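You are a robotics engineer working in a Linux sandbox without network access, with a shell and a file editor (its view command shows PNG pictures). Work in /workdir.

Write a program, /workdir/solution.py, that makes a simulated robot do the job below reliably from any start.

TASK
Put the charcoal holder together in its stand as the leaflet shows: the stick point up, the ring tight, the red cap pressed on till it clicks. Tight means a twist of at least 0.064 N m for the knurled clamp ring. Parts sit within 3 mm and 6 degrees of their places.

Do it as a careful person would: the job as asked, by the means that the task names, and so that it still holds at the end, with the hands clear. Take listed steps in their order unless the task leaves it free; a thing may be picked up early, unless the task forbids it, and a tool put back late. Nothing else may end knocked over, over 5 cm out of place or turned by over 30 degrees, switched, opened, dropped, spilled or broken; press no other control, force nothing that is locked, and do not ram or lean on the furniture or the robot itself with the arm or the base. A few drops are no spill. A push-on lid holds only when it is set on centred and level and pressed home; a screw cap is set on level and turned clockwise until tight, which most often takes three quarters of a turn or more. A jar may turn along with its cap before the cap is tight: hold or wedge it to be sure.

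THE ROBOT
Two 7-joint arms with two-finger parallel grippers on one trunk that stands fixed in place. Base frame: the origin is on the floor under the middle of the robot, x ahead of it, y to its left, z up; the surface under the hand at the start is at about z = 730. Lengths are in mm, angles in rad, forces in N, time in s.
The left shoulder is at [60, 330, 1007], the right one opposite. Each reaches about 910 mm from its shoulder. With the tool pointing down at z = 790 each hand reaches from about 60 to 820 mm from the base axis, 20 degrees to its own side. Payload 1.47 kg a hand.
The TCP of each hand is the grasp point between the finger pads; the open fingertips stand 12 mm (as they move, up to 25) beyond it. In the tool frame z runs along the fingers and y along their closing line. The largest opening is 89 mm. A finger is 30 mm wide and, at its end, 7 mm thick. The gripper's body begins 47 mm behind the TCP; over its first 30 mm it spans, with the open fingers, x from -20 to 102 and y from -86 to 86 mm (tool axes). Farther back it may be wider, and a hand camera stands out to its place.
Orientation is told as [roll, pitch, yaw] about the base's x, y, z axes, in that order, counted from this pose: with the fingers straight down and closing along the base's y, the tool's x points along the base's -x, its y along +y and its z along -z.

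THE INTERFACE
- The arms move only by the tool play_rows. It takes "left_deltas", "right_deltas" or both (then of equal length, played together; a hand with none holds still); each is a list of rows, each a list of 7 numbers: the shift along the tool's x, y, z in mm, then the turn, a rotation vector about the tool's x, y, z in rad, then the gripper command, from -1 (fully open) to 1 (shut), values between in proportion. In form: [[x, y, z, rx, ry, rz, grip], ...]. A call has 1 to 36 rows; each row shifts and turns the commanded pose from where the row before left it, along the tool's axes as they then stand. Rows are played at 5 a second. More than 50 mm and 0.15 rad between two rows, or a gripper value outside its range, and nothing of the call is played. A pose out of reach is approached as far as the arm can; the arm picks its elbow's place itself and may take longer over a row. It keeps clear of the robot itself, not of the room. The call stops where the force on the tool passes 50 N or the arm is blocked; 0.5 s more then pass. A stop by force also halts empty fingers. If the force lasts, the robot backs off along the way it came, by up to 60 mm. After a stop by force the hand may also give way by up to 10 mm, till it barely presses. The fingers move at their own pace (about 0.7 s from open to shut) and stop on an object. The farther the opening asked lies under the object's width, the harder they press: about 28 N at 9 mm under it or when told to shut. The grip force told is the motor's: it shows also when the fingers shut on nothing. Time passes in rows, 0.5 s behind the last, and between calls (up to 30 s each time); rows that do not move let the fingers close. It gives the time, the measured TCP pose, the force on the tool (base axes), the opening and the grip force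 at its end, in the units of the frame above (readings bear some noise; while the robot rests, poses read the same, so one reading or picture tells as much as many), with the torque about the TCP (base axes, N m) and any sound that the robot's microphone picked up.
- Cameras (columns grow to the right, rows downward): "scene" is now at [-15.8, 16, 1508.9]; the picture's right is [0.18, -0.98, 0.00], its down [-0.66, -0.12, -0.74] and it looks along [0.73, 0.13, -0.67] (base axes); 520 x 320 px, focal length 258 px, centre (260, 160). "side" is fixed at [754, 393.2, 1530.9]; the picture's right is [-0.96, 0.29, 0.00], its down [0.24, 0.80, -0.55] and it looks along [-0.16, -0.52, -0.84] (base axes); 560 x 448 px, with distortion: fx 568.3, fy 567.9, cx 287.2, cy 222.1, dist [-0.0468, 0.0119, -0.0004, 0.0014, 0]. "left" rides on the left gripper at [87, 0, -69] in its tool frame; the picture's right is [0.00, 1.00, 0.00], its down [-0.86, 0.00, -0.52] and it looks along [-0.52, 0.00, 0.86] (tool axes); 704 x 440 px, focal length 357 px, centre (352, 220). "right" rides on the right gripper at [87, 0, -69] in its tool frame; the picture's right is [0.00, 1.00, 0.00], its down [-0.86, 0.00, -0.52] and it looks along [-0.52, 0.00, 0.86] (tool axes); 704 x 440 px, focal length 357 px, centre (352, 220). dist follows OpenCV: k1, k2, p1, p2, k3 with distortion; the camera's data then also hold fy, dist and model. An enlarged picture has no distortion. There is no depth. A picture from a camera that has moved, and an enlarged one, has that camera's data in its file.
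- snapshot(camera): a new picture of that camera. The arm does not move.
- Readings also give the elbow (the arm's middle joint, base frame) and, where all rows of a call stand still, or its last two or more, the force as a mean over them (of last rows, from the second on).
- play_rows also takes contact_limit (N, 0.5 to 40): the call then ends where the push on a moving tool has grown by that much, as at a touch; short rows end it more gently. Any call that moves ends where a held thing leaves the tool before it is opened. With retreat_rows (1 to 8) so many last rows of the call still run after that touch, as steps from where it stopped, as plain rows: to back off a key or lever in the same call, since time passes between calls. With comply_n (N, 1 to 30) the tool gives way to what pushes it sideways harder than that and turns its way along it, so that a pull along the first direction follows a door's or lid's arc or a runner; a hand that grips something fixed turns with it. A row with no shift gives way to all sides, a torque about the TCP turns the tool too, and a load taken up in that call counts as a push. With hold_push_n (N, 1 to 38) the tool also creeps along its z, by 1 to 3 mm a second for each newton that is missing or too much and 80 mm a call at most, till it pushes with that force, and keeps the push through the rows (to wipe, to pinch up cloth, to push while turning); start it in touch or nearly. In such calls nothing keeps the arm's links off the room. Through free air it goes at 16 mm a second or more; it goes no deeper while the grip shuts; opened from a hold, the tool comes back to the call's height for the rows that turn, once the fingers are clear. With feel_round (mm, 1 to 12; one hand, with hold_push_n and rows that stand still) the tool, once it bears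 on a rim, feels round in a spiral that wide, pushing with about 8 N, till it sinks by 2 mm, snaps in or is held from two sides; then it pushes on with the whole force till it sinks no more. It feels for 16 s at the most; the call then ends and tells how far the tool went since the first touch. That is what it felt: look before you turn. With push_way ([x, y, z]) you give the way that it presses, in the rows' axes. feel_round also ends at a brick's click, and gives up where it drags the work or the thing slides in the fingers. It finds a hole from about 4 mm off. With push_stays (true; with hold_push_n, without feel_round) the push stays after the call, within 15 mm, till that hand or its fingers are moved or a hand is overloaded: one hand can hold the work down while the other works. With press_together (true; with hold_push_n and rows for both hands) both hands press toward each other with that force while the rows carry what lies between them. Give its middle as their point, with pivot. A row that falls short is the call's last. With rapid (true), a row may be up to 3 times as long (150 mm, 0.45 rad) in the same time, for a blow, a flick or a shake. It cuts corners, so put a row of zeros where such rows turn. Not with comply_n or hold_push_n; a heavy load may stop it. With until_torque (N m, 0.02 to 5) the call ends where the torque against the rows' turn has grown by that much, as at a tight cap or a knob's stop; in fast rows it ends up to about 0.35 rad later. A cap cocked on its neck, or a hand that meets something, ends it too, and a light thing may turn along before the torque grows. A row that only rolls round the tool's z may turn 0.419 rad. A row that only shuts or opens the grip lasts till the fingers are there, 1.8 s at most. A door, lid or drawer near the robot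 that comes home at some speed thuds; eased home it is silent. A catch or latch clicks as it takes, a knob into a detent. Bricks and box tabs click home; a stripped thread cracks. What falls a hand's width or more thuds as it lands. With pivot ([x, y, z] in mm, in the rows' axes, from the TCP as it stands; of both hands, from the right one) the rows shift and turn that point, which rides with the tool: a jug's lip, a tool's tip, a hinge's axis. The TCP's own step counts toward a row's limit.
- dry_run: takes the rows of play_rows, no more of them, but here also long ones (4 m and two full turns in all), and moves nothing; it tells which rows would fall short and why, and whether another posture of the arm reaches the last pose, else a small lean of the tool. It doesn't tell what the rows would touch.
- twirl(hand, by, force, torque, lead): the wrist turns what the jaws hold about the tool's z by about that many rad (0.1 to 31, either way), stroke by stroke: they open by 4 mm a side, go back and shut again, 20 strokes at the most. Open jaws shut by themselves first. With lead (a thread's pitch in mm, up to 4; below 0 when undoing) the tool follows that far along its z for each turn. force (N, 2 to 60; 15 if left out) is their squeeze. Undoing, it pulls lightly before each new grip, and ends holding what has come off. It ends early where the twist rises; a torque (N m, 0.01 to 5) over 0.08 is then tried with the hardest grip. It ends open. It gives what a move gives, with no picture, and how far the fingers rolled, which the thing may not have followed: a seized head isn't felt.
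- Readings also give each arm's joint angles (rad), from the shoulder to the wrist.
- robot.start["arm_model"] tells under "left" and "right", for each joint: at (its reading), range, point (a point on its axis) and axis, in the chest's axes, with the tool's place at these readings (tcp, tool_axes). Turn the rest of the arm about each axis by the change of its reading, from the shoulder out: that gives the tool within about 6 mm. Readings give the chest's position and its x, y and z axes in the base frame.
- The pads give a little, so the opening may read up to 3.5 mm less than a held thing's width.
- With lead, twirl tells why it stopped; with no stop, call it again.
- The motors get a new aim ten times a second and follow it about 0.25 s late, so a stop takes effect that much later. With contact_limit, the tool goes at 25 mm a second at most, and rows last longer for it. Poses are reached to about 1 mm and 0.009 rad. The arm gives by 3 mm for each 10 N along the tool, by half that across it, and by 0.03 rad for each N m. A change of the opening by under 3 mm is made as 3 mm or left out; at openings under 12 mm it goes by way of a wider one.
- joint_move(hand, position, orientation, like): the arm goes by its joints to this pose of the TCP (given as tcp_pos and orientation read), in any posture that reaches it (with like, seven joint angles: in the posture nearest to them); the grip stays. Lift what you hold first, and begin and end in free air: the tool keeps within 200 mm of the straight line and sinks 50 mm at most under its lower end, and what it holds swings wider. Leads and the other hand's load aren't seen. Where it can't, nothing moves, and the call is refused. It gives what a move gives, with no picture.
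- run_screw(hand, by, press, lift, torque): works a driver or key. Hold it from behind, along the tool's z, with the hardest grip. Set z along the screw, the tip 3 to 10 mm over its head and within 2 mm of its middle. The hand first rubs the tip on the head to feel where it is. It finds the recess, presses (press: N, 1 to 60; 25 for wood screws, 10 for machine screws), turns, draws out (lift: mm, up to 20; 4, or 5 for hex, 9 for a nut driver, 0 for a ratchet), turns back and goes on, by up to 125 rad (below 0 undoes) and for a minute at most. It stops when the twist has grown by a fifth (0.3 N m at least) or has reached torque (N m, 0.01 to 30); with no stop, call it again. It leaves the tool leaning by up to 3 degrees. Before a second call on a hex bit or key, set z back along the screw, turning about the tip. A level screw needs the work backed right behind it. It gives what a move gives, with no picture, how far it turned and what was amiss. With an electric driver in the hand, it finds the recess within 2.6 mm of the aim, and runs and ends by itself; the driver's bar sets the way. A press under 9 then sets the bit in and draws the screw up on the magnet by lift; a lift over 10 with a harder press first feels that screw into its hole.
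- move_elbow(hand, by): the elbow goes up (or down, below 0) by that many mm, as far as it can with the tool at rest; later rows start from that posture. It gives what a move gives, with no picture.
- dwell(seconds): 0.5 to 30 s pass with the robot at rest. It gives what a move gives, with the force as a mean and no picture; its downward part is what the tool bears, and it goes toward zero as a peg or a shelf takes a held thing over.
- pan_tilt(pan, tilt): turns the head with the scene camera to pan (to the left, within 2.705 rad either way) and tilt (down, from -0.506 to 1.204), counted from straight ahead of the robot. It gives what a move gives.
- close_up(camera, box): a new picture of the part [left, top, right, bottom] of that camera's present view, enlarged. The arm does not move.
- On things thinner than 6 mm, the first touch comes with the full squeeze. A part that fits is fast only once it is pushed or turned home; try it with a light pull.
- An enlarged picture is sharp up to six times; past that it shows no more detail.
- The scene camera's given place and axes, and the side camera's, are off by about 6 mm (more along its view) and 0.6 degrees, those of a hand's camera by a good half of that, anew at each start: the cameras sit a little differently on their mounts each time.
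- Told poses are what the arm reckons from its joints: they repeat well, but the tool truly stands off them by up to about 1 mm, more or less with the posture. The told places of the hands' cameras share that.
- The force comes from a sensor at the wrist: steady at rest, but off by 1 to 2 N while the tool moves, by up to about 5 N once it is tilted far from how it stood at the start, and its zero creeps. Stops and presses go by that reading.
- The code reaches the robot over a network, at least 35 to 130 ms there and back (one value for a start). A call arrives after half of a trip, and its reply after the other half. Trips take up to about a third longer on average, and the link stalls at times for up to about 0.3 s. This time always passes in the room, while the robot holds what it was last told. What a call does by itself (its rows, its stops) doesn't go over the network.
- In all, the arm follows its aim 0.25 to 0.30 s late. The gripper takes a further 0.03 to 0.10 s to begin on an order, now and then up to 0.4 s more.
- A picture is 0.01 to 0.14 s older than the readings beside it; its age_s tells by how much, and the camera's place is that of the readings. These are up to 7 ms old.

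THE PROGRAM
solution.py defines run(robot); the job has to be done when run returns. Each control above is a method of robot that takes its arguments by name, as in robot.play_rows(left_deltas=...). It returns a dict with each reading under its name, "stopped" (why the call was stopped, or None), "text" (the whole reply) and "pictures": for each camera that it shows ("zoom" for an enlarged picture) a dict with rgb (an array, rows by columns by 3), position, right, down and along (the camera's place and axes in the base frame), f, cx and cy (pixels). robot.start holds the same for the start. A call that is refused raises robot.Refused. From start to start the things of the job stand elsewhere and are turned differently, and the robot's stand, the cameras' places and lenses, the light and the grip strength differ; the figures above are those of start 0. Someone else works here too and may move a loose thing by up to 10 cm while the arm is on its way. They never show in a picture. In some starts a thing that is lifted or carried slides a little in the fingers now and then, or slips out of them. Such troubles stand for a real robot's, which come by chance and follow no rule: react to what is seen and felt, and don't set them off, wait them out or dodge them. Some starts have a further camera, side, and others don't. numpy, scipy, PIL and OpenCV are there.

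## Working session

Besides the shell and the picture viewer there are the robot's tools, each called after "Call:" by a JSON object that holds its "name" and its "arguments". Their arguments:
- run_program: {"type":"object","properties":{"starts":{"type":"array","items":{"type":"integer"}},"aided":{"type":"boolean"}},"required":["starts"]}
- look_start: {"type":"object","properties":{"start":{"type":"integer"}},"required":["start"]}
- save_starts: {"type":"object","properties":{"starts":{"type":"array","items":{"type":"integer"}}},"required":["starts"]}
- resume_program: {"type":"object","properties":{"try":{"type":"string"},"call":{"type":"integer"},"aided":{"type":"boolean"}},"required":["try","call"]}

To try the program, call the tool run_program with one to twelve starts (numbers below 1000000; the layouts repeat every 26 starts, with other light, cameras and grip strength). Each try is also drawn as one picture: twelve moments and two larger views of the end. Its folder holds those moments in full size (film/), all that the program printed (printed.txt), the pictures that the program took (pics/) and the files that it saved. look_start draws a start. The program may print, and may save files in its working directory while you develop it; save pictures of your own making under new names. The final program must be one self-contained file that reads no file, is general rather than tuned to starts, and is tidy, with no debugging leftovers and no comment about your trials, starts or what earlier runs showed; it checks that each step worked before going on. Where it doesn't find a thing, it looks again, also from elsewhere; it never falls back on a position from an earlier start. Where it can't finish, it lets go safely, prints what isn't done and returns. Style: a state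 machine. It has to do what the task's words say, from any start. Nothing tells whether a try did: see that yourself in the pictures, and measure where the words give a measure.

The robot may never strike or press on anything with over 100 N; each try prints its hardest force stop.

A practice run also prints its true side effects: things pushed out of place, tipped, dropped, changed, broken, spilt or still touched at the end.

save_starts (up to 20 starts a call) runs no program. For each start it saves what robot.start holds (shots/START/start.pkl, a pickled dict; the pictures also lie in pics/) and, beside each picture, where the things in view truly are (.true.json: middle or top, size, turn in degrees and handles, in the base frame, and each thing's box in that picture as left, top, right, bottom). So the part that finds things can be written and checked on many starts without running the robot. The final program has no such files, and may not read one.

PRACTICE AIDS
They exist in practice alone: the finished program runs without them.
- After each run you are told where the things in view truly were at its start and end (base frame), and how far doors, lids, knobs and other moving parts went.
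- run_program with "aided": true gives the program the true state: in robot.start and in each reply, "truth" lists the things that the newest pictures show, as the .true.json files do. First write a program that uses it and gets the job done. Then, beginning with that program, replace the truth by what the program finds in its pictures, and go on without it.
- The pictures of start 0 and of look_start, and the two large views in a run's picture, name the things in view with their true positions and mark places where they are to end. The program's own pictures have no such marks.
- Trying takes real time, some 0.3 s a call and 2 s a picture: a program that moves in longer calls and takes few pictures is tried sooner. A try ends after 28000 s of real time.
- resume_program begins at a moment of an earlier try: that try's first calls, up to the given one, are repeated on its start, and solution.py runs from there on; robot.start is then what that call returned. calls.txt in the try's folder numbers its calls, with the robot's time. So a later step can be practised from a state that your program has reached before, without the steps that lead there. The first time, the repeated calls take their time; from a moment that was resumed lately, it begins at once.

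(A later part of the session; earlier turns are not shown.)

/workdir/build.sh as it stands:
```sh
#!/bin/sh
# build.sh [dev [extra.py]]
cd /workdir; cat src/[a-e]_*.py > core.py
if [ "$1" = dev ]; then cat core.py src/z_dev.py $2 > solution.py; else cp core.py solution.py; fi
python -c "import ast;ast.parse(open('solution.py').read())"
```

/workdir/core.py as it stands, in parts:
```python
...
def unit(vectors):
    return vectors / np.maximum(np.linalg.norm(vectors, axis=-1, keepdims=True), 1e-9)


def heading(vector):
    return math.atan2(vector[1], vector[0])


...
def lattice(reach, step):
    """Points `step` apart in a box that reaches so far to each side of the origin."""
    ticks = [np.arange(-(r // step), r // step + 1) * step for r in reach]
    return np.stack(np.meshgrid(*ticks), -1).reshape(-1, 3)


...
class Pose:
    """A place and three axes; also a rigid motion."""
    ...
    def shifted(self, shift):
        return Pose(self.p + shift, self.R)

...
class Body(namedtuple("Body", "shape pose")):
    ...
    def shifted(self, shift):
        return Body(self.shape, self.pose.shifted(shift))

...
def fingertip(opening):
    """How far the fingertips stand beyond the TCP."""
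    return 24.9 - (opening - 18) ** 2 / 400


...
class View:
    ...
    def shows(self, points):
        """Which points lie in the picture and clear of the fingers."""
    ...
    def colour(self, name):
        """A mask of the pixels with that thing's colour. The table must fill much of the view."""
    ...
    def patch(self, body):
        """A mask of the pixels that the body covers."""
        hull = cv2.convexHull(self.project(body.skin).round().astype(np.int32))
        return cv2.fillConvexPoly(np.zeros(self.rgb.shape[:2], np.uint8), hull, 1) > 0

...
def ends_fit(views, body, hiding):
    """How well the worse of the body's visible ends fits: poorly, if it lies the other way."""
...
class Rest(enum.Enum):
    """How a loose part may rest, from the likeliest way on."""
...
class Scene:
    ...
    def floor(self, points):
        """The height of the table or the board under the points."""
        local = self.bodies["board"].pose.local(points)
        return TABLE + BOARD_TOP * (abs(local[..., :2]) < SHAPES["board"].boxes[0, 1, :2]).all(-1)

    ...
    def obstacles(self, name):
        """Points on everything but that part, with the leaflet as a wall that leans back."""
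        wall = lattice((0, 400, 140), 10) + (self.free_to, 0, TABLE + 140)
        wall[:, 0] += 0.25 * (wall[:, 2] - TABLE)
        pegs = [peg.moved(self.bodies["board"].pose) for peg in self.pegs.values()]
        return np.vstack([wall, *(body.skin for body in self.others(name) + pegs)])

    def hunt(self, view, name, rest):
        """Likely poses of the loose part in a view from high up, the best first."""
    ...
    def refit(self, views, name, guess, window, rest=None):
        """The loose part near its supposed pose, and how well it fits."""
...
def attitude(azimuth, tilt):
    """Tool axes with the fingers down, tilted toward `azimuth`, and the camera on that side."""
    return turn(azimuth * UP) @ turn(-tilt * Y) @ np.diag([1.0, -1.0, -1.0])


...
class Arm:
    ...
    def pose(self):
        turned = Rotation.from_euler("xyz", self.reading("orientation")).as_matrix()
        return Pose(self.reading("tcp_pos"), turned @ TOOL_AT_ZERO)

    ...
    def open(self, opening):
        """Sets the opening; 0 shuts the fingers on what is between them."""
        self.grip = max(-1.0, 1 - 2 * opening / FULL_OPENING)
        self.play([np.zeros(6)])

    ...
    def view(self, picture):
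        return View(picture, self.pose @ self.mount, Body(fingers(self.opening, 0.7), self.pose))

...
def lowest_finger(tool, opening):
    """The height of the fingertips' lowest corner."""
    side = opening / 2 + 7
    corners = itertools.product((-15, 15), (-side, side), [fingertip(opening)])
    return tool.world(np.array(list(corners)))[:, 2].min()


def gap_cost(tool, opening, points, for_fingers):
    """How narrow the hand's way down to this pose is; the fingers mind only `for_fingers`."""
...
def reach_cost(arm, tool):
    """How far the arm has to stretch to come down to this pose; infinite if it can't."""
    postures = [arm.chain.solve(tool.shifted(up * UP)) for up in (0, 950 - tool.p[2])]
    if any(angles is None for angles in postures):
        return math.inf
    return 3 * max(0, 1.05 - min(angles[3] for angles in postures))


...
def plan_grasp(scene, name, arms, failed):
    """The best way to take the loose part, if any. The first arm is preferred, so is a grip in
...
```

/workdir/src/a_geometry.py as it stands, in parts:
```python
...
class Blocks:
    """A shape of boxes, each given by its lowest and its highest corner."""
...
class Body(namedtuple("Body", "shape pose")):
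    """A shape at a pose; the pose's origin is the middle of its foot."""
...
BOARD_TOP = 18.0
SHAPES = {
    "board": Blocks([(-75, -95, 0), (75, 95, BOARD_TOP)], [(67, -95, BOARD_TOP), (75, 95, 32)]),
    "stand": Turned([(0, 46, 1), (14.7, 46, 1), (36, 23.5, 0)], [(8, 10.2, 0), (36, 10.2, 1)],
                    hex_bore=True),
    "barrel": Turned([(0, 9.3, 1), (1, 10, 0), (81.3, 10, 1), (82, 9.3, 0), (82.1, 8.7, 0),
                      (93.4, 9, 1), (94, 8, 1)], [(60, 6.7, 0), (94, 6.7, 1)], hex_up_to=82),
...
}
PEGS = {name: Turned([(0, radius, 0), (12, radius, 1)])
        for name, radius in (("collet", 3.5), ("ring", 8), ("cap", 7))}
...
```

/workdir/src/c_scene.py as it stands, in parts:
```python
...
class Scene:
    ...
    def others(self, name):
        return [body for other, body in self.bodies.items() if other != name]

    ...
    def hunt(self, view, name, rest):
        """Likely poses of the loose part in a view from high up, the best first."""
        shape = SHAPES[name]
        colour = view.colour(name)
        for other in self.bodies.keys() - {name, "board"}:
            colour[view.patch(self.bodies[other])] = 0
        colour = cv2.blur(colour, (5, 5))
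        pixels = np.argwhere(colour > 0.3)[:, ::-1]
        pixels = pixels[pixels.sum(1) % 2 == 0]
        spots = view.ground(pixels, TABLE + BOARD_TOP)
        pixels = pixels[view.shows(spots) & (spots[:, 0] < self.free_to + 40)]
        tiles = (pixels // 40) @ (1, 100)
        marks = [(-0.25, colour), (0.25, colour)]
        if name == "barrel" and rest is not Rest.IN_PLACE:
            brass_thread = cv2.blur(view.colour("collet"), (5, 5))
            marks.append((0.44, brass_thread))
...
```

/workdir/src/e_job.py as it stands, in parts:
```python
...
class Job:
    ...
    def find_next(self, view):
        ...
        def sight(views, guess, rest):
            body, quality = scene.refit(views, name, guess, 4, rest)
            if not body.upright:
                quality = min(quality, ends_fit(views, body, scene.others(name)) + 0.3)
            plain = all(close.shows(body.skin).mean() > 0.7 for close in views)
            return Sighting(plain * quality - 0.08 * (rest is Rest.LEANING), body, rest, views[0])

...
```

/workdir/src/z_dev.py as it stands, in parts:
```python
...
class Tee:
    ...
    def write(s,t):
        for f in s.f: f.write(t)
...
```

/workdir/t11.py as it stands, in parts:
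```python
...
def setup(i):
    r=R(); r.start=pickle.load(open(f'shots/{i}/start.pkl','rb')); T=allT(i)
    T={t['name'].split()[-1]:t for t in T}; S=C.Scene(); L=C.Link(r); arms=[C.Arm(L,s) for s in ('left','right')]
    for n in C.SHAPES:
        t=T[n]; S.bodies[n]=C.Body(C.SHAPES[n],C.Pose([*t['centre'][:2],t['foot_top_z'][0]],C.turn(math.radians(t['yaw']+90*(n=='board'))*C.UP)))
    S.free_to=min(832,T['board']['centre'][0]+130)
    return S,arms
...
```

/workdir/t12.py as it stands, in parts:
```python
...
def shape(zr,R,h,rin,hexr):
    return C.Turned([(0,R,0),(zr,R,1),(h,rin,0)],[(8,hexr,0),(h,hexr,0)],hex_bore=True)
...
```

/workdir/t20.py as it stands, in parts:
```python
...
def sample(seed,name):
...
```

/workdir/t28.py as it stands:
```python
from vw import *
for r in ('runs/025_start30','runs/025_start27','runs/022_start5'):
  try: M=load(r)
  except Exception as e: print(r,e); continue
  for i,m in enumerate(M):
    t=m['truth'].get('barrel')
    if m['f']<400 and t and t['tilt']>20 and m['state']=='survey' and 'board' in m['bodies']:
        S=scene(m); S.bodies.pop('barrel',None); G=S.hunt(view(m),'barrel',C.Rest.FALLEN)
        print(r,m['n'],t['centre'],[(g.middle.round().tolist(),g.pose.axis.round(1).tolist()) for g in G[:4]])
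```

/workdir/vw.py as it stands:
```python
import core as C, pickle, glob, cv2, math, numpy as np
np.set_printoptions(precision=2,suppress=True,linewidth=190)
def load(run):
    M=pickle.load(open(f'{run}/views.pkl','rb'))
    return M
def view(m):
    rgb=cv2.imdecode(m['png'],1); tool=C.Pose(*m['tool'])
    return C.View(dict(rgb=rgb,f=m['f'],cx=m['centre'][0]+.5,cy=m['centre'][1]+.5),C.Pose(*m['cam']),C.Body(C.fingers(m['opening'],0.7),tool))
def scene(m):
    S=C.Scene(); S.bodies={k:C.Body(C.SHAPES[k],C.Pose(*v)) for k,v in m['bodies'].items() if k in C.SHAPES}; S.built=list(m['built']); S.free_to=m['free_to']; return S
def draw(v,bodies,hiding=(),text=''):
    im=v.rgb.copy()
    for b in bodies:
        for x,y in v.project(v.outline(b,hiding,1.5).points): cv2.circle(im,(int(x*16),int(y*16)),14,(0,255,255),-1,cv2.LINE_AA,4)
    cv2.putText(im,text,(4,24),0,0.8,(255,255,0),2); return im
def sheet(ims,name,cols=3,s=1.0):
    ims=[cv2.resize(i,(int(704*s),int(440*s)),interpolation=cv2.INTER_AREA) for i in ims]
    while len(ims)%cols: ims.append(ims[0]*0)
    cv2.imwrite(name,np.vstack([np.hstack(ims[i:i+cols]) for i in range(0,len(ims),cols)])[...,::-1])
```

```bash
cd /workdir && python - <<'E'
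def sub(p,old,new):
    s=open(p).read(); assert s.count(old)==1,(p,old,s.count(old)); open(p,'w').write(s.replace(old,new))
sub('src/a_geometry.py','''PEGS = {''','''RAIL = Blocks(*([(65, -97, 0), (77, 97, top)] for top in (BOARD_TOP, 33)))
PEGS = {''')
sub('src/c_scene.py','''        for other in self.bodies.keys() - {name, "board"}:
            colour[view.patch(self.bodies[other])] = 0
''','''        for other in self.others(name):
            colour[view.patch(Body(RAIL, other.pose) if other.shape is SHAPES["board"] else other)] = 0
''')
s=open('src/c_scene.py').read()
s=s.replace('''        for other in self.others(name):
            colour[view.patch(Body(RAIL, other.pose) if other.shape is SHAPES["board"] else other)] = 0
''','''        for other in self.bodies.keys() - {name, "board"}:
            colour[view.patch(self.bodies[other])] = 0
        colour[view.patch(Body(RAIL, self.bodies["board"].pose))] = 0
''')
open('src/c_scene.py','w').write(s)
E
./build.sh; python t28.py | cut -c1-250; n=$(grep -n "ring: it cannot be brought" runs/028_start27/log.txt | head -1 | cut -d: -f1); sed -n "$n,\$p" runs/028_start27/log.txt | grep -E "FIT|==|PLAN|^ring:" | cut -c1-150 | awk '!/FIT/ || /q=0.[3-9]/' | head -90
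```

```text
runs/025_start30 34 [675.0, 3.0, 758.0] [([675.0, 2.0, 757.0], [-0.4, 0.9, 0.0]), ([675.0, 2.0, 757.0], [-0.4, 0.9, 0.0]), ([675.0, 2.0, 758.0], [0.4, -0.9, -0.0]), ([675.0, 2.0, 758.0], [0.4, -0.9, -0.0])]
runs/025_start30 350 [462.0, -9.0, 740.0] [([462.0, -10.0, 739.0], [0.0, -1.0, -0.0]), ([462.0, -10.0, 740.0], [0.0, -1.0, -0.0]), ([462.0, -10.0, 740.0], [-0.0, -1.0, -0.0])]
runs/025_start27 34 [657.0, -101.0, 758.0] [([656.0, -99.0, 758.0], [-0.5, 0.9, -0.0]), ([656.0, -99.0, 758.0], [-0.5, 0.9, -0.0]), ([659.0, -97.0, 758.0], [-0.6, 0.8, -0.0]), ([660.0, -96.0, 758.0], [-0.5, 0.8, 0.0])]
runs/022_start5 32 [696.0, -52.0, 758.0] [([696.0, -53.0, 758.0], [0.3, 1.0, -0.0]), ([695.0, -53.0, 758.0], [0.3, 1.0, -0.0]), ([694.0, -53.0, 758.0], [0.3, 0.9, -0.0]), ([694.0, -53.0, 758.0], [0.2, 1.0, -0.0])]
ring: it cannot be brought to the holder so
== set_down ring right 378
== survey ring right 393
   FIT ring q=0.48 moved=[-0.   0.4 -0.4] mid=[463.2  -0.9 742.7] tilt=89.7 err=[ 7.2  0.1 -0.3] true_tilt=90
   FIT ring q=0.41 moved=[-0.7  0.3  0.3] mid=[455.2   6.5 743. ] tilt=89.8 err=[-0.8  7.5 -0. ] true_tilt=90
   FIT ring q=0.37 moved=[ 0.4  0.4 -0.2] mid=[457.1   2.9 743. ] tilt=89.7 err=[1.1 3.9 0. ] true_tilt=90
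   FIT ring q=0.31 moved=[ 0.5  0.  -0.2] mid=[457.6   3.  743.3] tilt=89.7 err=[1.6 4.  0.3] true_tilt=90
   FIT ring q=0.31 moved=[0.2 1.  0. ] mid=[457.5   5.1 743.4] tilt=89.8 err=[1.5 6.1 0.4] true_tilt=90
   FIT ring q=0.33 moved=[-0.5 -0.6 -0.1] mid=[463.6   2.6 743.1] tilt=89.7 err=[7.6 3.6 0.1] true_tilt=90
   FIT ring q=0.61 moved=[-1.3  0.2 -4.1] mid=[458.7   2.8 739.5] tilt=69.6 err=[ 2.7  3.8 -3.5] true_tilt=90
   FIT ring q=0.62 moved=[-0.2  0.3 -1.4] mid=[458.1   2.8 738.5] tilt=114.9 err=[ 2.1  3.8 -4.5] true_tilt=90
   FIT ring q=0.56 moved=[-1.4 -0.  -3.4] mid=[457.7   2.8 737.2] tilt=111.2 err=[ 1.7  3.8 -5.8] true_tilt=90
   FIT ring q=0.61 moved=[-0.5 -1.3 -1.1] mid=[459.7   2.8 742.2] tilt=110.9 err=[ 3.7  3.8 -0.8] true_tilt=90
   FIT ring q=0.41 moved=[ 1.8  0.2 -0.7] mid=[463.4   3.  746.5] tilt=65.1 err=[7.4 4.  3.5] true_tilt=90
   FIT ring q=0.36 moved=[ 0.2 -0.3 -0.5] mid=[456.9   2.7 743.3] tilt=87.7 err=[0.9 3.7 0.3] true_tilt=90
   FIT ring q=0.45 moved=[-0.2  0.4 -0.6] mid=[461.2   2.7 747.6] tilt=70.8 err=[5.2 3.7 4.6] true_tilt=90
   FIT ring q=0.34 moved=[-0.8 -0.3 -0.7] mid=[457.9   2.8 742.7] tilt=106.4 err=[ 1.9  3.8 -0.3] true_tilt=90
   FIT ring q=0.33 moved=[0.2 0.3 0.3] mid=[ 616.5 -105.1  766.3] tilt=16.4 err=[ 160.5 -104.1   23.3] true_tilt=90
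   FIT ring q=0.58 moved=[-2.  -0.1 -5.5] mid=[456.7   2.7 733.9] tilt=69.7 err=[ 0.7  3.7 -9.1] true_tilt=90
   FIT ring q=0.59 moved=[ 0.5 -0.   1.3] mid=[457.2   2.6 735.2] tilt=69.7 err=[ 1.2  3.6 -7.8] true_tilt=90
   FIT ring q=0.55 moved=[-1.5 -0.1 -4.3] mid=[458.1   2.8 737.9] tilt=111.0 err=[ 2.1  3.8 -5.1] true_tilt=90
   FIT ring q=0.53 moved=[-0.6 -0.1 -1.4] mid=[457.5   2.7 736.4] tilt=111.2 err=[ 1.5  3.7 -6.6] true_tilt=90
   FIT ring q=0.49 moved=[-0.6 -0.1 -1.6] mid=[457.5   2.8 736.9] tilt=114.7 err=[ 1.5  3.8 -6.1] true_tilt=90
   FIT ring q=0.49 moved=[-0.4 -0.  -0.8] mid=[457.1   2.7 736.2] tilt=114.7 err=[ 1.1  3.7 -6.8] true_tilt=90
   FIT ring q=0.53 moved=[ 0.2 -0.   0.4] mid=[457.9   2.8 737.5] tilt=111.4 err=[ 1.9  3.8 -5.5] true_tilt=90
   FIT ring q=0.52 moved=[-0.6 -0.2 -1.9] mid=[457.3   2.7 735.8] tilt=111.0 err=[ 1.3  3.7 -7.2] true_tilt=90
   FIT ring q=0.43 moved=[ 0.1 -0.   0.1] mid=[463.3  -0.9 742.8] tilt=89.7 err=[ 7.3  0.1 -0.2] true_tilt=90
   FIT ring q=0.44 moved=[ 0.1  0.  -0.1] mid=[455.5   6.5 742.9] tilt=89.8 err=[-0.5  7.5 -0.1] true_tilt=90
   FIT ring q=0.59 moved=[ -3.3   1.2 -10.5] mid=[458.    2.8 737.5] tilt=69.7 err=[ 2.   3.8 -5.5] true_tilt=90
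   FIT ring q=0.60 moved=[-0.5 -0.1 -1.3] mid=[457.6   2.7 736.2] tilt=69.7 err=[ 1.6  3.7 -6.8] true_tilt=90
   FIT ring q=0.47 moved=[ -6.5  -0.8 -14.6] mid=[456.9   2.7 731.8] tilt=65.4 err=[  0.9   3.7 -11.2] true_tilt=90
   FIT ring q=0.53 moved=[-1.5 -0.2  0.5] mid=[455.3   2.6 732.2] tilt=66.0 err=[ -0.7   3.6 -10.8] true_tilt=90
== approach ring right 435
   FIT ring q=0.31 moved=[ 5.  -0.4  0.2] mid=[462.6   2.4 736.4] tilt=69.7 err=[ 6.6  3.4 -6.6] true_tilt=90
ring: it is not where it was
   PLAN right 46.6 tilt 1.37 along 18
== survey ring right 441
   FIT ring q=0.51 moved=[-0.7 -0.1 -0.1] mid=[713.5  11.9 747.3] tilt=73.2 err=[257.5  12.9   4.3] true_tilt=90
   FIT ring q=0.47 moved=[-0.7 -0.1 -0. ] mid=[713.5  11.9 747.3] tilt=73.1 err=[257.5  12.9   4.3] true_tilt=90
   FIT ring q=0.58 moved=[-4.9 -0.3 -0.1] mid=[714.4  11.9 747.3] tilt=73.2 err=[258.4  12.9   4.3] true_tilt=90
   FIT ring q=0.34 moved=[-0.2  0.3  1.1] mid=[714.5  12.2 744.8] tilt=115.9 err=[258.5  13.2   1.8] true_tilt=90
ring: not in sight
== survey ring left 470
ring: not in sight
== survey ring right 496
   FIT ring q=0.55 moved=[ 0.1  0.1 -0.2] mid=[452.3   3.  742.8] tilt=89.1 err=[-3.7  4.  -0.2] true_tilt=90
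   FIT ring q=0.55 moved=[ 0.1  0.3 -0.3] mid=[452.3   3.  742.9] tilt=89.1 err=[-3.7  4.  -0.1] true_tilt=90
   FIT ring q=0.66 moved=[-0.4 -0.1 -0.2] mid=[455.5  -0.8 743. ] tilt=89.8 err=[-0.5  0.2 -0. ] true_tilt=90
   FIT ring q=0.67 moved=[ 0.1 -0.3  0. ] mid=[455.5  -0.8 742.8] tilt=89.7 err=[-0.5  0.2 -0.2] true_tilt=90
   FIT ring q=0.51 moved=[ 0.1 -0.  -0.1] mid=[455.6   6.7 742.8] tilt=89.8 err=[-0.4  7.7 -0.2] true_tilt=90
   FIT ring q=0.64 moved=[-0.1 -0.  -0.7] mid=[455.4  -0.9 742.1] tilt=89.8 err=[-0.6  0.1 -0.9] true_tilt=90
   FIT ring q=0.63 moved=[-0.1 -0.  -0.8] mid=[455.4  -0.9 742.1] tilt=89.8 err=[-0.6  0.1 -0.9] true_tilt=90
   FIT ring q=0.47 moved=[-0.1  0.1 -0.2] mid=[452.2   3.  742.7] tilt=88.9 err=[-3.8  4.  -0.3] true_tilt=90
   FIT ring q=0.47 moved=[-0.1  0.1 -0.2] mid=[452.2   3.  742.7] tilt=88.9 err=[-3.8  4.  -0.3] true_tilt=90
   FIT ring q=0.44 moved=[-0.1  0.  -0.8] mid=[455.5   6.7 742.1] tilt=89.7 err=[-0.5  7.7 -0.9] true_tilt=90
== approach ring right 522
   FIT ring q=0.66 moved=[ 0.8  0.7 -0.1] mid=[456.2  -0.2 742. ] tilt=89.8 err=[ 0.2  0.8 -1. ] true_tilt=90
   FIT ring q=0.61 moved=[-0.6 -0.4  0.5] mid=[455.8  -0.6 742.5] tilt=89.9 err=[-0.2  0.4 -0.5] true_tilt=90
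   PLAN right 46.6 tilt 1.37 along 18
== grasp ring right 533
== carry ring right 538
ring: it cannot be brought to the holder so
== set_down ring right 543
== survey ring right 554
   FIT ring q=0.46 moved=[-1.1  0.2  0.1] mid=[462.1  -0.4 743.1] tilt=89.7 err=[ 6.1 -0.4  0.1] true_tilt=90
   FIT ring q=0.54 moved=[ 0.3 -0.1 -0.2] mid=[455.1   7.1 743.1] tilt=89.8 err=[-0.9  7.1  0.1] true_tilt=90
   FIT ring q=0.33 moved=[-0.7  0.4 -0.3] mid=[456.3   3.4 742.7] tilt=89.7 err=[ 0.3  3.4 -0.3] true_tilt=90
   FIT ring q=0.33 moved=[-0.1 -0.1 -0.2] mid=[456.4   3.3 742.9] tilt=89.7 err=[ 0.4  3.3 -0.1] true_tilt=90
   FIT ring q=0.63 moved=[-0.3  0.  -1.3] mid=[452.4   3.4 745.1] tilt=68.6 err=[-3.6  3.4  2.1] true_tilt=90
   FIT ring q=0.46 moved=[-0.9 -0.1 -2.2] mid=[458.5   3.3 741.2] tilt=122.7 err=[ 2.5  3.3 -1.8] true_tilt=90
   FIT ring q=0.38 moved=[-0.8  0.2 -1. ] mid=[454.9   3.3 739.6] tilt=87.9 err=[-1.1  3.3 -3.4] true_tilt=90
   FIT ring q=0.37 moved=[-0.3 -0.1 -0.5] mid=[455.7   3.4 741.2] tilt=87.8 err=[-0.3  3.4 -1.8] true_tilt=90
   FIT ring q=0.35 moved=[ 0.3  0.4 -1.7] mid=[457.2   3.3 740.7] tilt=106.3 err=[ 1.2  3.3 -2.3] true_tilt=90
   FIT ring q=0.34 moved=[-2.3 -0.1 -2.1] mid=[462.3  -1.9 741.4] tilt=81.0 err=[ 6.3 -1.9 -1.6] true_tilt=90
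   FIT ring q=0.30 moved=[ 0.1  1.1 -0.2] mid=[458.2   6.4 743. ] tilt=105.9 err=[ 2.2  6.4 -0. ] true_tilt=90
   FIT ring q=0.36 moved=[-1.3 -0.1 -0.5] mid=[462.    3.4 740.9] tilt=91.6 err=[ 6.   3.4 -2.1] true_tilt=90
   FIT ring q=0.47 moved=[-0.1 -0.  -0.4] mid=[455.    7.1 742.7] tilt=89.9 err=[-1.   7.1 -0.3] true_tilt=90
   FIT ring q=0.47 moved=[-2.5 -0.2 -6.7] mid=[449.9   3.2 738.4] tilt=68.5 err=[-6.1  3.2 -4.6] true_tilt=90
   FIT ring q=0.47 moved=[-0.5 -0.  -1.2] mid=[449.4   3.1 737.3] tilt=68.4 err=[-6.6  3.1 -5.7] true_tilt=90
   FIT ring q=0.37 moved=[-0.3  0.1 -0.6] mid=[461.8  -0.3 742.5] tilt=89.8 err=[ 5.8 -0.3 -0.5] true_tilt=90
   FIT ring q=0.44 moved=[-3.2 -0.2 -5.8] mid=[455.8   3.3 736.3] tilt=119.2 err=[-0.2  3.3 -6.7] true_tilt=90
   FIT ring q=0.44 moved=[0.1 0.  0.2] mid=[455.9   3.3 736.5] tilt=119.1 err=[-0.1  3.3 -6.5] true_tilt=90
   FIT ring q=0.32 moved=[-1.2 -0.1 -3.2] mid=[453.7   3.2 736.1] tilt=88.9 err=[-2.3  3.2 -6.9] true_tilt=90
   FIT ring q=0.33 moved=[ 0.1 -0.   0.6] mid=[453.8   3.2 736.6] tilt=89.0 err=[-2.2  3.2 -6.4] true_tilt=90
   FIT ring q=0.31 moved=[-1.6  0.1 -4.4] mid=[454.1   3.2 736.6] tilt=88.6 err=[-1.9  3.2 -6.4] true_tilt=90
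   FIT ring q=0.31 moved=[0.1 0.1 0.3] mid=[454.2   3.2 736.9] tilt=88.4 err=[-1.8  3.2 -6.1] true_tilt=90
   FIT ring q=0.30 moved=[-1.5 -0.3 -3.5] mid=[460.5   3.3 737.2] tilt=92.2 err=[ 4.5  3.3 -5.8] true_tilt=90
   FIT ring q=0.30 moved=[1.  0.  0.1] mid=[461.5   3.3 737.2] tilt=92.7 err=[ 5.5  3.3 -5.8] true_tilt=90
   FIT ring q=0.35 moved=[-3.  -0.2 -7.3] mid=[454.2   3.2 733.4] tilt=106.1 err=[-1.8  3.2 -9.6] true_tilt=90
   FIT ring q=0.35 moved=[ 0.2 -0.   0.4] mid=[454.3   3.2 733.8] tilt=106.1 err=[-1.7  3.2 -9.2] true_tilt=90
```

```bash
cd /workdir && cat > t29.py <<'E'
from vw import *
M=load('runs/028_start27'); I=[]
for m in M:
    if m['part']=='ring' and m['n']>268 and len(I)<12: I.append(draw(view(m),[],text=f"{m['n']} {m['state']}"))
sheet(I,'o.jpg',3,0.8)
E
python t29.py
```

```text
(no output)
```

View /workdir/o.jpg

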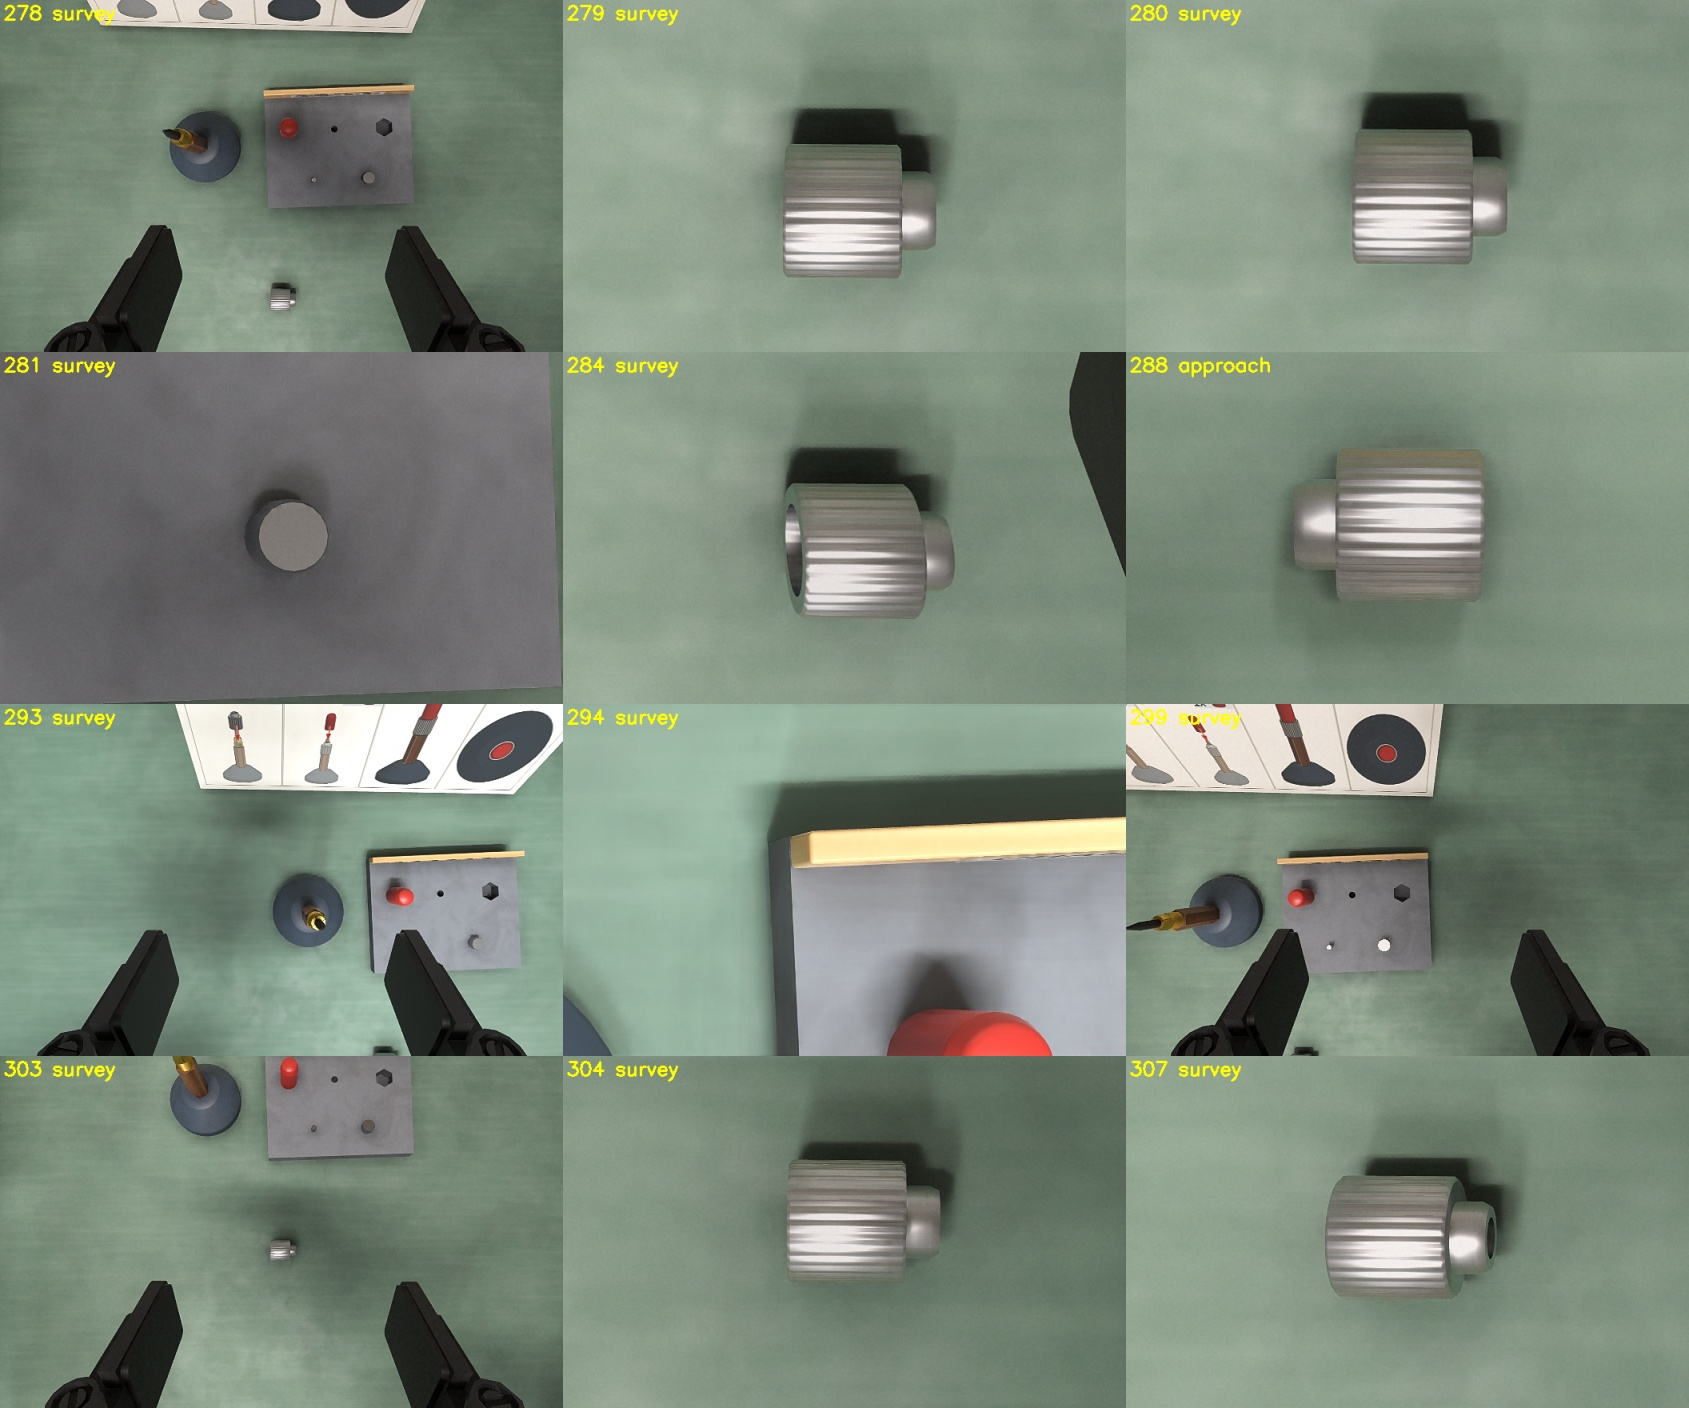

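```bash
cd /workdir && cat > t30.py <<'E'
# hunt + close-up refit on every recorded wide view of a fallen part
from vw import *
import sys,time
from multiprocessing import Pool
def cases():
    A=[]
    for r in sorted(glob.glob('runs/02[3458]*')+glob.glob('runs/029*')+glob.glob('runs/03*')):
        try: M=load(r)
        except Exception: continue
        seen=[]
        for k,m in enumerate(M[:-1]):
            t=m['truth'].get(m['part'])
            if m['f']>400 or m['state'] not in('wide','survey') or not t or t['tilt']<10 or 'board' not in m['bodies']: continue
            if any(n==m['part'] and np.linalg.norm(np.array(c)-t['centre'])<15 and np.linalg.norm(p-m['cam'][0])<20 for n,c,p in seen): continue
            seen.append((m['part'],t['centre'],m['cam'][0]))
            Z=[]
            for j in range(k+1,min(len(M),k+9)):
                z=M[j]
                if z['f']<400 or z['state'] not in('close','survey'): break
                if view(z).shows(np.array(t['centre'])+C.lattice((1,1,0),1)*C.SHAPES[m['part']].height*.3).all() and not any(np.linalg.norm(z['cam'][0]-M[i]['cam'][0])<20 for i in Z): Z.append(j)
            if Z: A.append((r,k,Z))
    return A
def one(a):
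    r,k,Z=a; M=load(r); m=M[k]; name=m['part']; t=m['truth'][name]; S=scene(M[Z[0]]); S.bodies.pop(name,None)
    if len(sys.argv)>1 and name not in sys.argv[1:]: return
    v=view(m); vc=view(M[Z[0]]); out=[]
    for rest in (C.Rest.FALLEN,C.Rest.LEANING):
        G=S.hunt(v,name,rest); d=[np.linalg.norm(g.middle-t['centre']) for g in G]
        near=[g for g,x in zip(G,d) if x<22]; rank=next((i for i,x in enumerate(d) if x<22),None)
        for w in (4,8):
            F=[S.refit([vc],name,g,w,rest) for g in near]
            F=[(b,min(q,C.ends_fit([vc],b,S.others(name))+.3)) for b,q in F]
            if F:
                b,q=max(F,key=lambda f:f[1]); out.append(f"{rest.name[0]}{w} r{rank} q{q:.2f} e{np.linalg.norm(b.middle-t['centre']):4.1f} t{math.degrees(b.tilt):3.0f}")
            else: out.append('-')
    print(r[5:8],r[-2:],f"{m['n']:3} {name:6} {t['tilt']:2}",' | '.join(f'{o:24}' for o in out),flush=True)
if __name__=='__main__':
    cv2.setNumThreads(1)
    with Pool(2) as p: p.map(one,cases(),1)
E
export OMP_NUM_THREADS=1 OPENBLAS_NUM_THREADS=1; time python t30.py | sort -k4,4 -s
```

```text
023 28  30 barrel 18 -                        | -                        | L4 r0 q0.67 e 1.2 t 17   | L8 r0 q0.67 e 1.2 t 17  
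025 27  34 barrel 90 F4 r0 q0.79 e 1.5 t 90   | F8 r0 q0.79 e 1.5 t 90   | L4 r0 q0.74 e 2.3 t 88   | L8 r0 q0.74 e 2.3 t 88  
025 30 350 barrel 90 F4 r0 q0.73 e 1.0 t 90   | F8 r0 q0.73 e 1.0 t 90   | L4 r0 q0.79 e 2.6 t 95   | L8 r0 q0.79 e 2.6 t 95  
025 30  34 barrel 90 F4 r0 q0.65 e 0.5 t 90   | F8 r0 q0.65 e 0.5 t 90   | L4 r0 q0.75 e 0.4 t 92   | L8 r0 q0.75 e 0.4 t 92  
028 27  34 barrel 90 F4 r0 q0.76 e 1.1 t 90   | F8 r0 q0.76 e 1.1 t 90   | L4 r0 q0.79 e 1.3 t 89   | L8 r0 q0.79 e 1.3 t 89  
028 27  45 barrel 90 F4 r0 q0.77 e 0.5 t 90   | F8 r0 q0.77 e 0.5 t 90   | L4 r0 q0.79 e 1.6 t 89   | L8 r0 q0.79 e 1.6 t 89  
028 28  34 barrel 73 F4 r0 q0.33 e14.4 t 90   | F8 r0 q0.34 e14.4 t 90   | L4 r0 q0.61 e 1.3 t 72   | L8 r0 q0.61 e 1.3 t 72  
028 28  79 barrel 90 F4 r0 q0.76 e 1.1 t 90   | F8 r0 q0.76 e 1.1 t 90   | L4 r0 q0.84 e 3.0 t 93   | L8 r0 q0.84 e 3.0 t 93  
028 28  47 barrel 73 F4 r0 q0.43 e15.4 t 90   | F8 r0 q0.43 e15.4 t 90   | L4 r0 q0.78 e 1.6 t 75   | L8 r0 q0.78 e 1.6 t 75  
024 36  30 cap    90 F4 r0 q0.74 e 1.3 t 90   | F8 r0 q0.74 e 1.3 t 90   | L4 r0 q0.75 e 2.2 t 89   | L8 r0 q0.75 e 2.2 t 89  
024 52  30 cap    90 F4 r0 q0.74 e 2.5 t 90   | F8 r0 q0.74 e 2.5 t 90   | L4 r0 q0.74 e 2.3 t 90   | L8 r0 q0.79 e24.0 t 85  
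024 53  31 cap    90 F4 r0 q0.77 e 2.5 t 90   | F8 r0 q0.77 e 2.5 t 90   | L4 r0 q0.79 e 4.0 t 89   | L8 r0 q0.79 e 4.0 t 89  
024 54  30 cap    90 F4 r0 q0.82 e 1.4 t 90   | F8 r0 q0.82 e 1.4 t 90   | L4 r0 q0.83 e 1.8 t 90   | L8 r0 q0.83 e 1.8 t 90  
024 57  30 cap    90 F4 r0 q0.86 e 1.4 t 90   | F8 r0 q0.86 e 1.4 t 90   | L4 r0 q0.85 e 1.7 t 90   | L8 r0 q0.85 e 1.7 t 90  
024 58  30 cap    90 F4 r0 q0.75 e 0.9 t 90   | F8 r0 q0.75 e 0.9 t 90   | L4 r0 q0.72 e 1.0 t 89   | L8 r0 q0.72 e 1.0 t 89  
025 30 814 cap    90 F4 r0 q0.81 e 1.2 t 90   | F8 r0 q0.81 e 1.2 t 90   | L4 r0 q0.84 e 1.6 t 89   | L8 r0 q0.84 e 1.6 t 89  
024 53  50 collet 85 F4 r0 q0.65 e 0.8 t 86   | F8 r0 q0.65 e 0.8 t 86   | L4 r0 q0.39 e10.9 t 14   | L8 r0 q0.39 e10.9 t 14  
024 57  49 collet 85 F4 r0 q0.29 e 1.5 t 86   | F8 r0 q0.29 e 1.5 t 86   | L4 r0 q0.61 e 1.3 t 77   | L8 r0 q0.61 e 1.3 t 77  
025 30 470 collet 85 F4 r0 q0.66 e19.1 t 86   | F8 r0 q0.66 e19.1 t 86   | L4 r0 q0.65 e 2.5 t 85   | L8 r0 q0.65 e 2.5 t 85  
028 28 194 collet 85 F4 r0 q0.69 e 1.2 t 86   | F8 r0 q0.69 e 1.2 t 86   | L4 r0 q0.71 e 2.4 t 82   | L8 r0 q0.71 e 2.4 t 82  
028 29 111 collet 85 F4 r0 q0.65 e 1.2 t 86   | F8 r0 q0.65 e 1.2 t 86   | L4 r0 q0.68 e 1.1 t 83   | L8 r0 q0.68 e 1.1 t 83  
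028 29 142 collet 85 F4 r0 q0.66 e 1.4 t 86   | F8 r0 q0.66 e 1.4 t 86   | L4 r0 q0.66 e 1.2 t 85   | L8 r0 q0.66 e 1.2 t 85  
028 31  99 collet 85 F4 r0 q0.67 e 2.0 t 86   | F8 r0 q0.67 e 2.0 t 86   | L4 r0 q0.52 e 5.8 t 97   | L8 r0 q0.52 e 5.8 t 97  
023 26  67 ring   90 F4 r0 q0.67 e 1.8 t 90   | F8 r0 q0.67 e 1.8 t 90   | L4 r0 q0.48 e 1.6 t 97   | L8 r0 q0.48 e 1.6 t 97  
023 28  66 ring   90 F4 r0 q0.59 e 0.9 t 90   | F8 r0 q0.59 e 0.9 t 90   | L4 r0 q0.57 e 2.5 t 86   | L8 r0 q0.57 e 2.5 t 86  
023 35  66 ring   90 F4 r0 q0.33 e 4.8 t 90   | F8 r0 q0.33 e 4.8 t 90   | L4 r0 q0.45 e 4.3 t 89   | L8 r0 q0.45 e 4.3 t 89  
028 27 247 ring   90 F4 r0 q0.61 e 1.4 t 90   | F8 r0 q0.61 e 1.4 t 90   | L4 r0 q0.62 e 2.0 t 90   | L8 r0 q0.62 e 2.0 t 90  
028 27 278 ring   90 F4 r0 q0.48 e 7.2 t 90   | F8 r0 q0.66 e 0.6 t 90   | L4 r0 q0.66 e 7.0 t115   | L8 r0 q0.66 e 7.0 t115  
028 27 303 ring   90 F4 r0 q0.67 e 0.6 t 90   | F8 r0 q0.67 e 0.6 t 90   | L4 r0 q0.60 e 0.9 t 92   | L8 r0 q0.60 e 0.9 t 92  
023 27  48 stick  90 F4 r0 q0.83 e 1.1 t 90   | F8 r0 q0.83 e 1.1 t 90   | L4 r0 q0.84 e 1.5 t 88   | L8 r0 q0.84 e 1.5 t 88  
023 29  50 stick  90 F4 r0 q0.86 e 1.4 t 90   | F8 r0 q0.86 e 1.4 t 90   | L4 r0 q0.86 e 1.4 t 90   | L8 r0 q0.86 e 1.4 t 90  
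023 30  48 stick  90 F4 r0 q0.86 e 1.3 t 90   | F8 r0 q0.86 e 1.3 t 90   | L4 r0 q0.86 e 1.3 t 88   | L8 r0 q0.86 e 1.3 t 88  
023 31  48 stick  90 F4 r0 q0.65 e 3.2 t 90   | F8 r0 q0.65 e 3.2 t 90   | L4 r0 q0.76 e 2.7 t 86   | L8 r0 q0.76 e 2.7 t 86  
023 35  48 stick  24 -                        | -                        | L4 r0 q0.82 e 9.1 t 23   | L8 r0 q0.83 e10.0 t 21  
023 34  49 stick  90 F4 r0 q0.81 e 1.3 t 90   | F8 r0 q0.81 e 1.3 t 90   | L4 r0 q0.82 e 2.5 t 91   | L8 r0 q0.82 e 2.5 t 91  
025 30 553 stick  90 F4 r0 q0.86 e 1.9 t 90   | F8 r0 q0.86 e 1.9 t 90   | L4 r0 q0.84 e 3.1 t 90   | L8 r0 q0.84 e 3.1 t 90  
025 30 601 stick  90 F4 r0 q0.70 e 0.9 t 90   | F8 r0 q0.70 e 0.9 t 90   | L4 r0 q0.71 e 1.1 t 88   | L8 r0 q0.71 e 1.1 t 88  
025 30 650 stick  90 F4 r0 q0.61 e 1.0 t 90   | F8 r0 q0.61 e 1.0 t 90   | L4 r0 q0.61 e 2.8 t 94   | L8 r0 q0.61 e 2.8 t 94  
028 28 316 stick  90 F4 r0 q0.80 e 0.4 t 90   | F8 r0 q0.80 e 0.4 t 90   | L4 r0 q0.80 e 0.5 t 89   | L8 r0 q0.80 e 0.5 t 89  
028 28 285 stick  90 F4 r0 q0.85 e 1.4 t 90   | F8 r0 q0.85 e 1.4 t 90   | L4 r0 q0.86 e 2.0 t 88   | L8 r0 q0.86 e 2.0 t 88  
028 31 195 stick  90 F4 r0 q0.74 e 2.2 t 90   | F8 r0 q0.74 e 2.2 t 90   | L4 r0 q0.73 e 2.1 t 90   | L8 r0 q0.73 e 2.1 t 90  
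028 31 166 stick  90 F4 r0 q0.86 e 2.2 t 90   | F8 r0 q0.86 e 2.2 t 90   | L4 r0 q0.87 e 2.7 t 78   | L8 r0 q0.87 e 2.7 t 78  
real	2m22.745s
user	4m40.438s
sys	0m1.740s
```

```bash
cd /workdir && sed -i 's/scene.refit(views, name, guess, 4, rest)/scene.refit(views, name, guess, 8, rest)/' src/e_job.py && ./build.sh && export OMP_NUM_THREADS=1 OPENBLAS_NUM_THREADS=1 && time timeout 560 python t20.py 0 40 barrel collet stick ring cap
```

```text
barrel 9 [  -6. -106.   10.] 2 NONE 7
collet 4 [  8. 112.   8.] 70 NONE 1
collet 6 [92. 43.  8.] 150 NONE 1
collet 9 [ 53. 160.   8.] 127 NONE 1
collet 15 [35. 95. 26.] 18 NONE 1
collet 17 [  2. 108.   8.] 148 NONE 2
collet 19 [-24.  37.  26.] 125 NONE 1
collet 23 [ -6. 147.   8.] 46 NONE 1
collet 25 [-40. -14.  26.] 1 NONE 1
collet 27 [-36. -15.  26.] -1 NONE 1
collet 28 [ -2. 133.   8.] 13 NONE 1
collet 31 [ 42. 142.   8.] 42 NONE 1
collet 38 [ 51. 109.   8.] -150 NONE 1
stick 11 [ 32. 117.   4.] 20 NONE 2
stick 19 [114. 206.   4.] 174 NONE 1
stick 21 [ 36. 160.   4.] -90 NONE 2
stick 24 [ 89. 146.   4.] 133 NONE 1
stick 31 [ 42. 142.   4.] 42 NONE 1
stick 36 [47. -2. 22.] -86 NONE 4
stick 38 [ 46. 118.   4.] -150 NONE 1
ring 2 [ 51. 154.  13.] 174 NONE 4
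ring 31 [ 42. 142.  13.] 42 NONE 5
ring 38 [ 51. 110.  13.] -150 NONE 5
ring 39 [ -9. 114.  13.] 153 NONE 5
cap 11 [ 32. 117.  11.] 20 NONE 5
cap 16 [-29. 138.  11.] -38 NONE 5
cap 20 [ 66. 109.  11.] 164 NONE 4
cap 28 [ 80. 176.  11.] -32 NONE 4
cap 31 [ 42. 142.  11.] 42 NONE 6
cap 38 [ 50. 112.  11.] -150 NONE 4
cap 39 [ -9. 113.  11.] 153 NONE 5
[(('barrel', 'NONE'), 1), (('barrel', 'direct'), 30), (('barrel', 'relay'), 9), (('cap', 'NONE'), 7), (('cap', 'direct'), 24), (('cap', 'relay'), 9), (('collet', 'NONE'), 12), (('collet', 'direct'), 20), (('collet', 'relay'), 8), (('ring', 'NONE'), 4), (('ring', 'direct'), 30), (('ring', 'relay'), 6), (('stick', 'NONE'), 7), (('stick', 'direct'), 15), (('stick', 'relay'), 18)]
real	7m13.708s
user	14m12.602s
sys	0m0.803s
```

```bash
cd /workdir && grep -h "free_to" -r runs/028_start27/log.txt | head -1; python - <<'E'
from vw import *
for r in sorted(glob.glob('runs/02[3]*')+glob.glob('runs/024*')):
    M=load(r); m=M[-1]; print(r[-2:],m['free_to'],round(m['free_to']-m['bodies']['board'][0][0]),round(m['free_to']-m['bodies']['stand'][0][0]),end=' | ')
E
sed -i "s/S.free_to=min(832,T\['board'\]\['centre'\]\[0\]+130)/S.free_to=T['board']['centre'][0]+145/" t11.py
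cat > t31.py <<'E'
from t20 import *
from scipy.spatial import cKDTree
import itertools
UP=C.UP
def end_grips(S,name,arms):
    b=S.bodies[name]; w=b.shape.height
    if w>70: return None
    P=S.obstacles(name); fl=max(b.bottom,S.floor(b.middle)); beside=P[:,2]>fl+2
    for lean,way,aside in itertools.product((0,-.2,.2,-.4,.4),(1,-1),(0,-8,8)):
        ax=C.attitude(C.heading(b.pose.axis)+way*math.pi/2,lean); t=C.Pose(b.middle-C.fingertip(w)*ax[:,2]+aside*ax[:,0],ax)
        t=t.shifted((fl+1-C.lowest_finger(t,w))*UP)
        if C.gap_cost(t,w+6,P,beside)<math.inf and any(C.reach_cost(a,t)<math.inf for a in arms): return (lean,way,aside)
def push(S,name,arms):
    b=S.bodies[name]; P=S.obstacles(name); fl=max(b.bottom,S.floor(b.middle)); beside=P[:,2]>fl+2; tree=cKDTree(P[beside]); any_=None
    for dist,way in itertools.product((30,60,90),(1,-1)):
        d=C.unit(b.pose.axis*(1,1,0))*way
        if min(tree.query(b.skin+d*s)[0].min() for s in range(5,dist+1,5))<1: continue
        ok=None
        for yaw,lean in itertools.product((0,1,2,3),(0,.3,-.3,.6)):
            ax=C.attitude(C.heading(d)+yaw*math.pi/2,lean); half=15 if yaw%2==0 else 7
            t=C.Pose(b.middle-d*(b.shape.height/2+half+3)-C.fingertip(0)*ax[:,2],ax); t=t.shifted((fl+1.5-C.lowest_finger(t,0))*UP)
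            if all(C.gap_cost(t.shifted(d*s),0,P,beside)<math.inf for s in range(0,dist+4,10)) and any(C.reach_cost(a,t)<math.inf for a in arms): ok=(dist,way,yaw,lean); break
        if not ok: continue
        any_=ok; S.bodies[name]=b.shifted(d*dist); g=C.plan_grasp(S,name,arms,[]); S.bodies[name]=b
        if g: return ok
    return ('stuck',any_) if any_ else None
def one2(a):
    seed,name=a; S,arms=sample(seed,name)
    if C.plan_grasp(S,name,arms,[]): return name,seed,'ok now'
    return name,seed,'ends',end_grips(S,name,arms),'push',push(S,name,arms)
if __name__=='__main__':
    A=[(9,'barrel')]+[(s,'collet') for s in (4,6,9,15,17,19,23,25,27,28,31,38)]+[(s,'stick') for s in (11,19,21,24,31,36,38)]+[(s,'ring') for s in (2,31,38,39)]+[(s,'cap') for s in (11,16,20,28,31,38,39)]
    with Pool(2) as p:
        for r in p.imap(one2,A): print(*r,flush=True)
E
export OMP_NUM_THREADS=1 OPENBLAS_NUM_THREADS=1; time timeout 560 python t31.py
```

```text
26 852.0 147 152 | 27 812.0 156 155 | 28 792.0 136 142 | 29 844.0 135 149 | 30 788.0 134 139 | 31 788.0 132 154 | 32 724.0 119 139 | 33 824.0 119 146 | 34 840.0 134 149 | 35 844.0 138 138 | 36 856.0 150 157 | 37 828.0 124 135 | 38 828.0 123 124 | 52 848.0 142 145 | 53 812.0 156 155 | 54 792.0 136 141 | 55 844.0 135 149 | 56 788.0 133 138 | 57 784.0 129 152 | 58 724.0 120 139 | barrel 9 ends None push None
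collet 4 ends None push None
collet 6 ends None push None
collet 9 ok now
collet 15 ok now
collet 17 ends None push None
collet 19 ends (0, 1, 8) push (30, 1, 2, 0.3)
collet 23 ends None push None
collet 25 ends (0, -1, 8) push None
collet 27 ends (0, -1, 0) push None
collet 28 ends (0, -1, 8) push (30, -1, 3, 0.6)
collet 31 ends (0.2, -1, 0) push None
collet 38 ends None push None
stick 11 ends None push None
stick 19 ok now
stick 21 ends None push None
stick 24 ends None push None
stick 31 ends None push None
stick 36 ends None push ('stuck', (90, -1, 1, -0.3))
stick 38 ends None push None
ring 2 ok now
ring 31 ok now
ring 38 ends None push None
ring 39 ends None push ('stuck', (30, -1, 3, 0))
cap 11 ends None push None
cap 16 ends (0, -1, 8) push (30, 1, 1, 0.6)
cap 20 ends None push None
cap 28 ends None push None
cap 31 ok now
cap 38 ends None push None
cap 39 ends None push None
real	1m0.428s
user	1m52.318s
sys	0m1.137s
```

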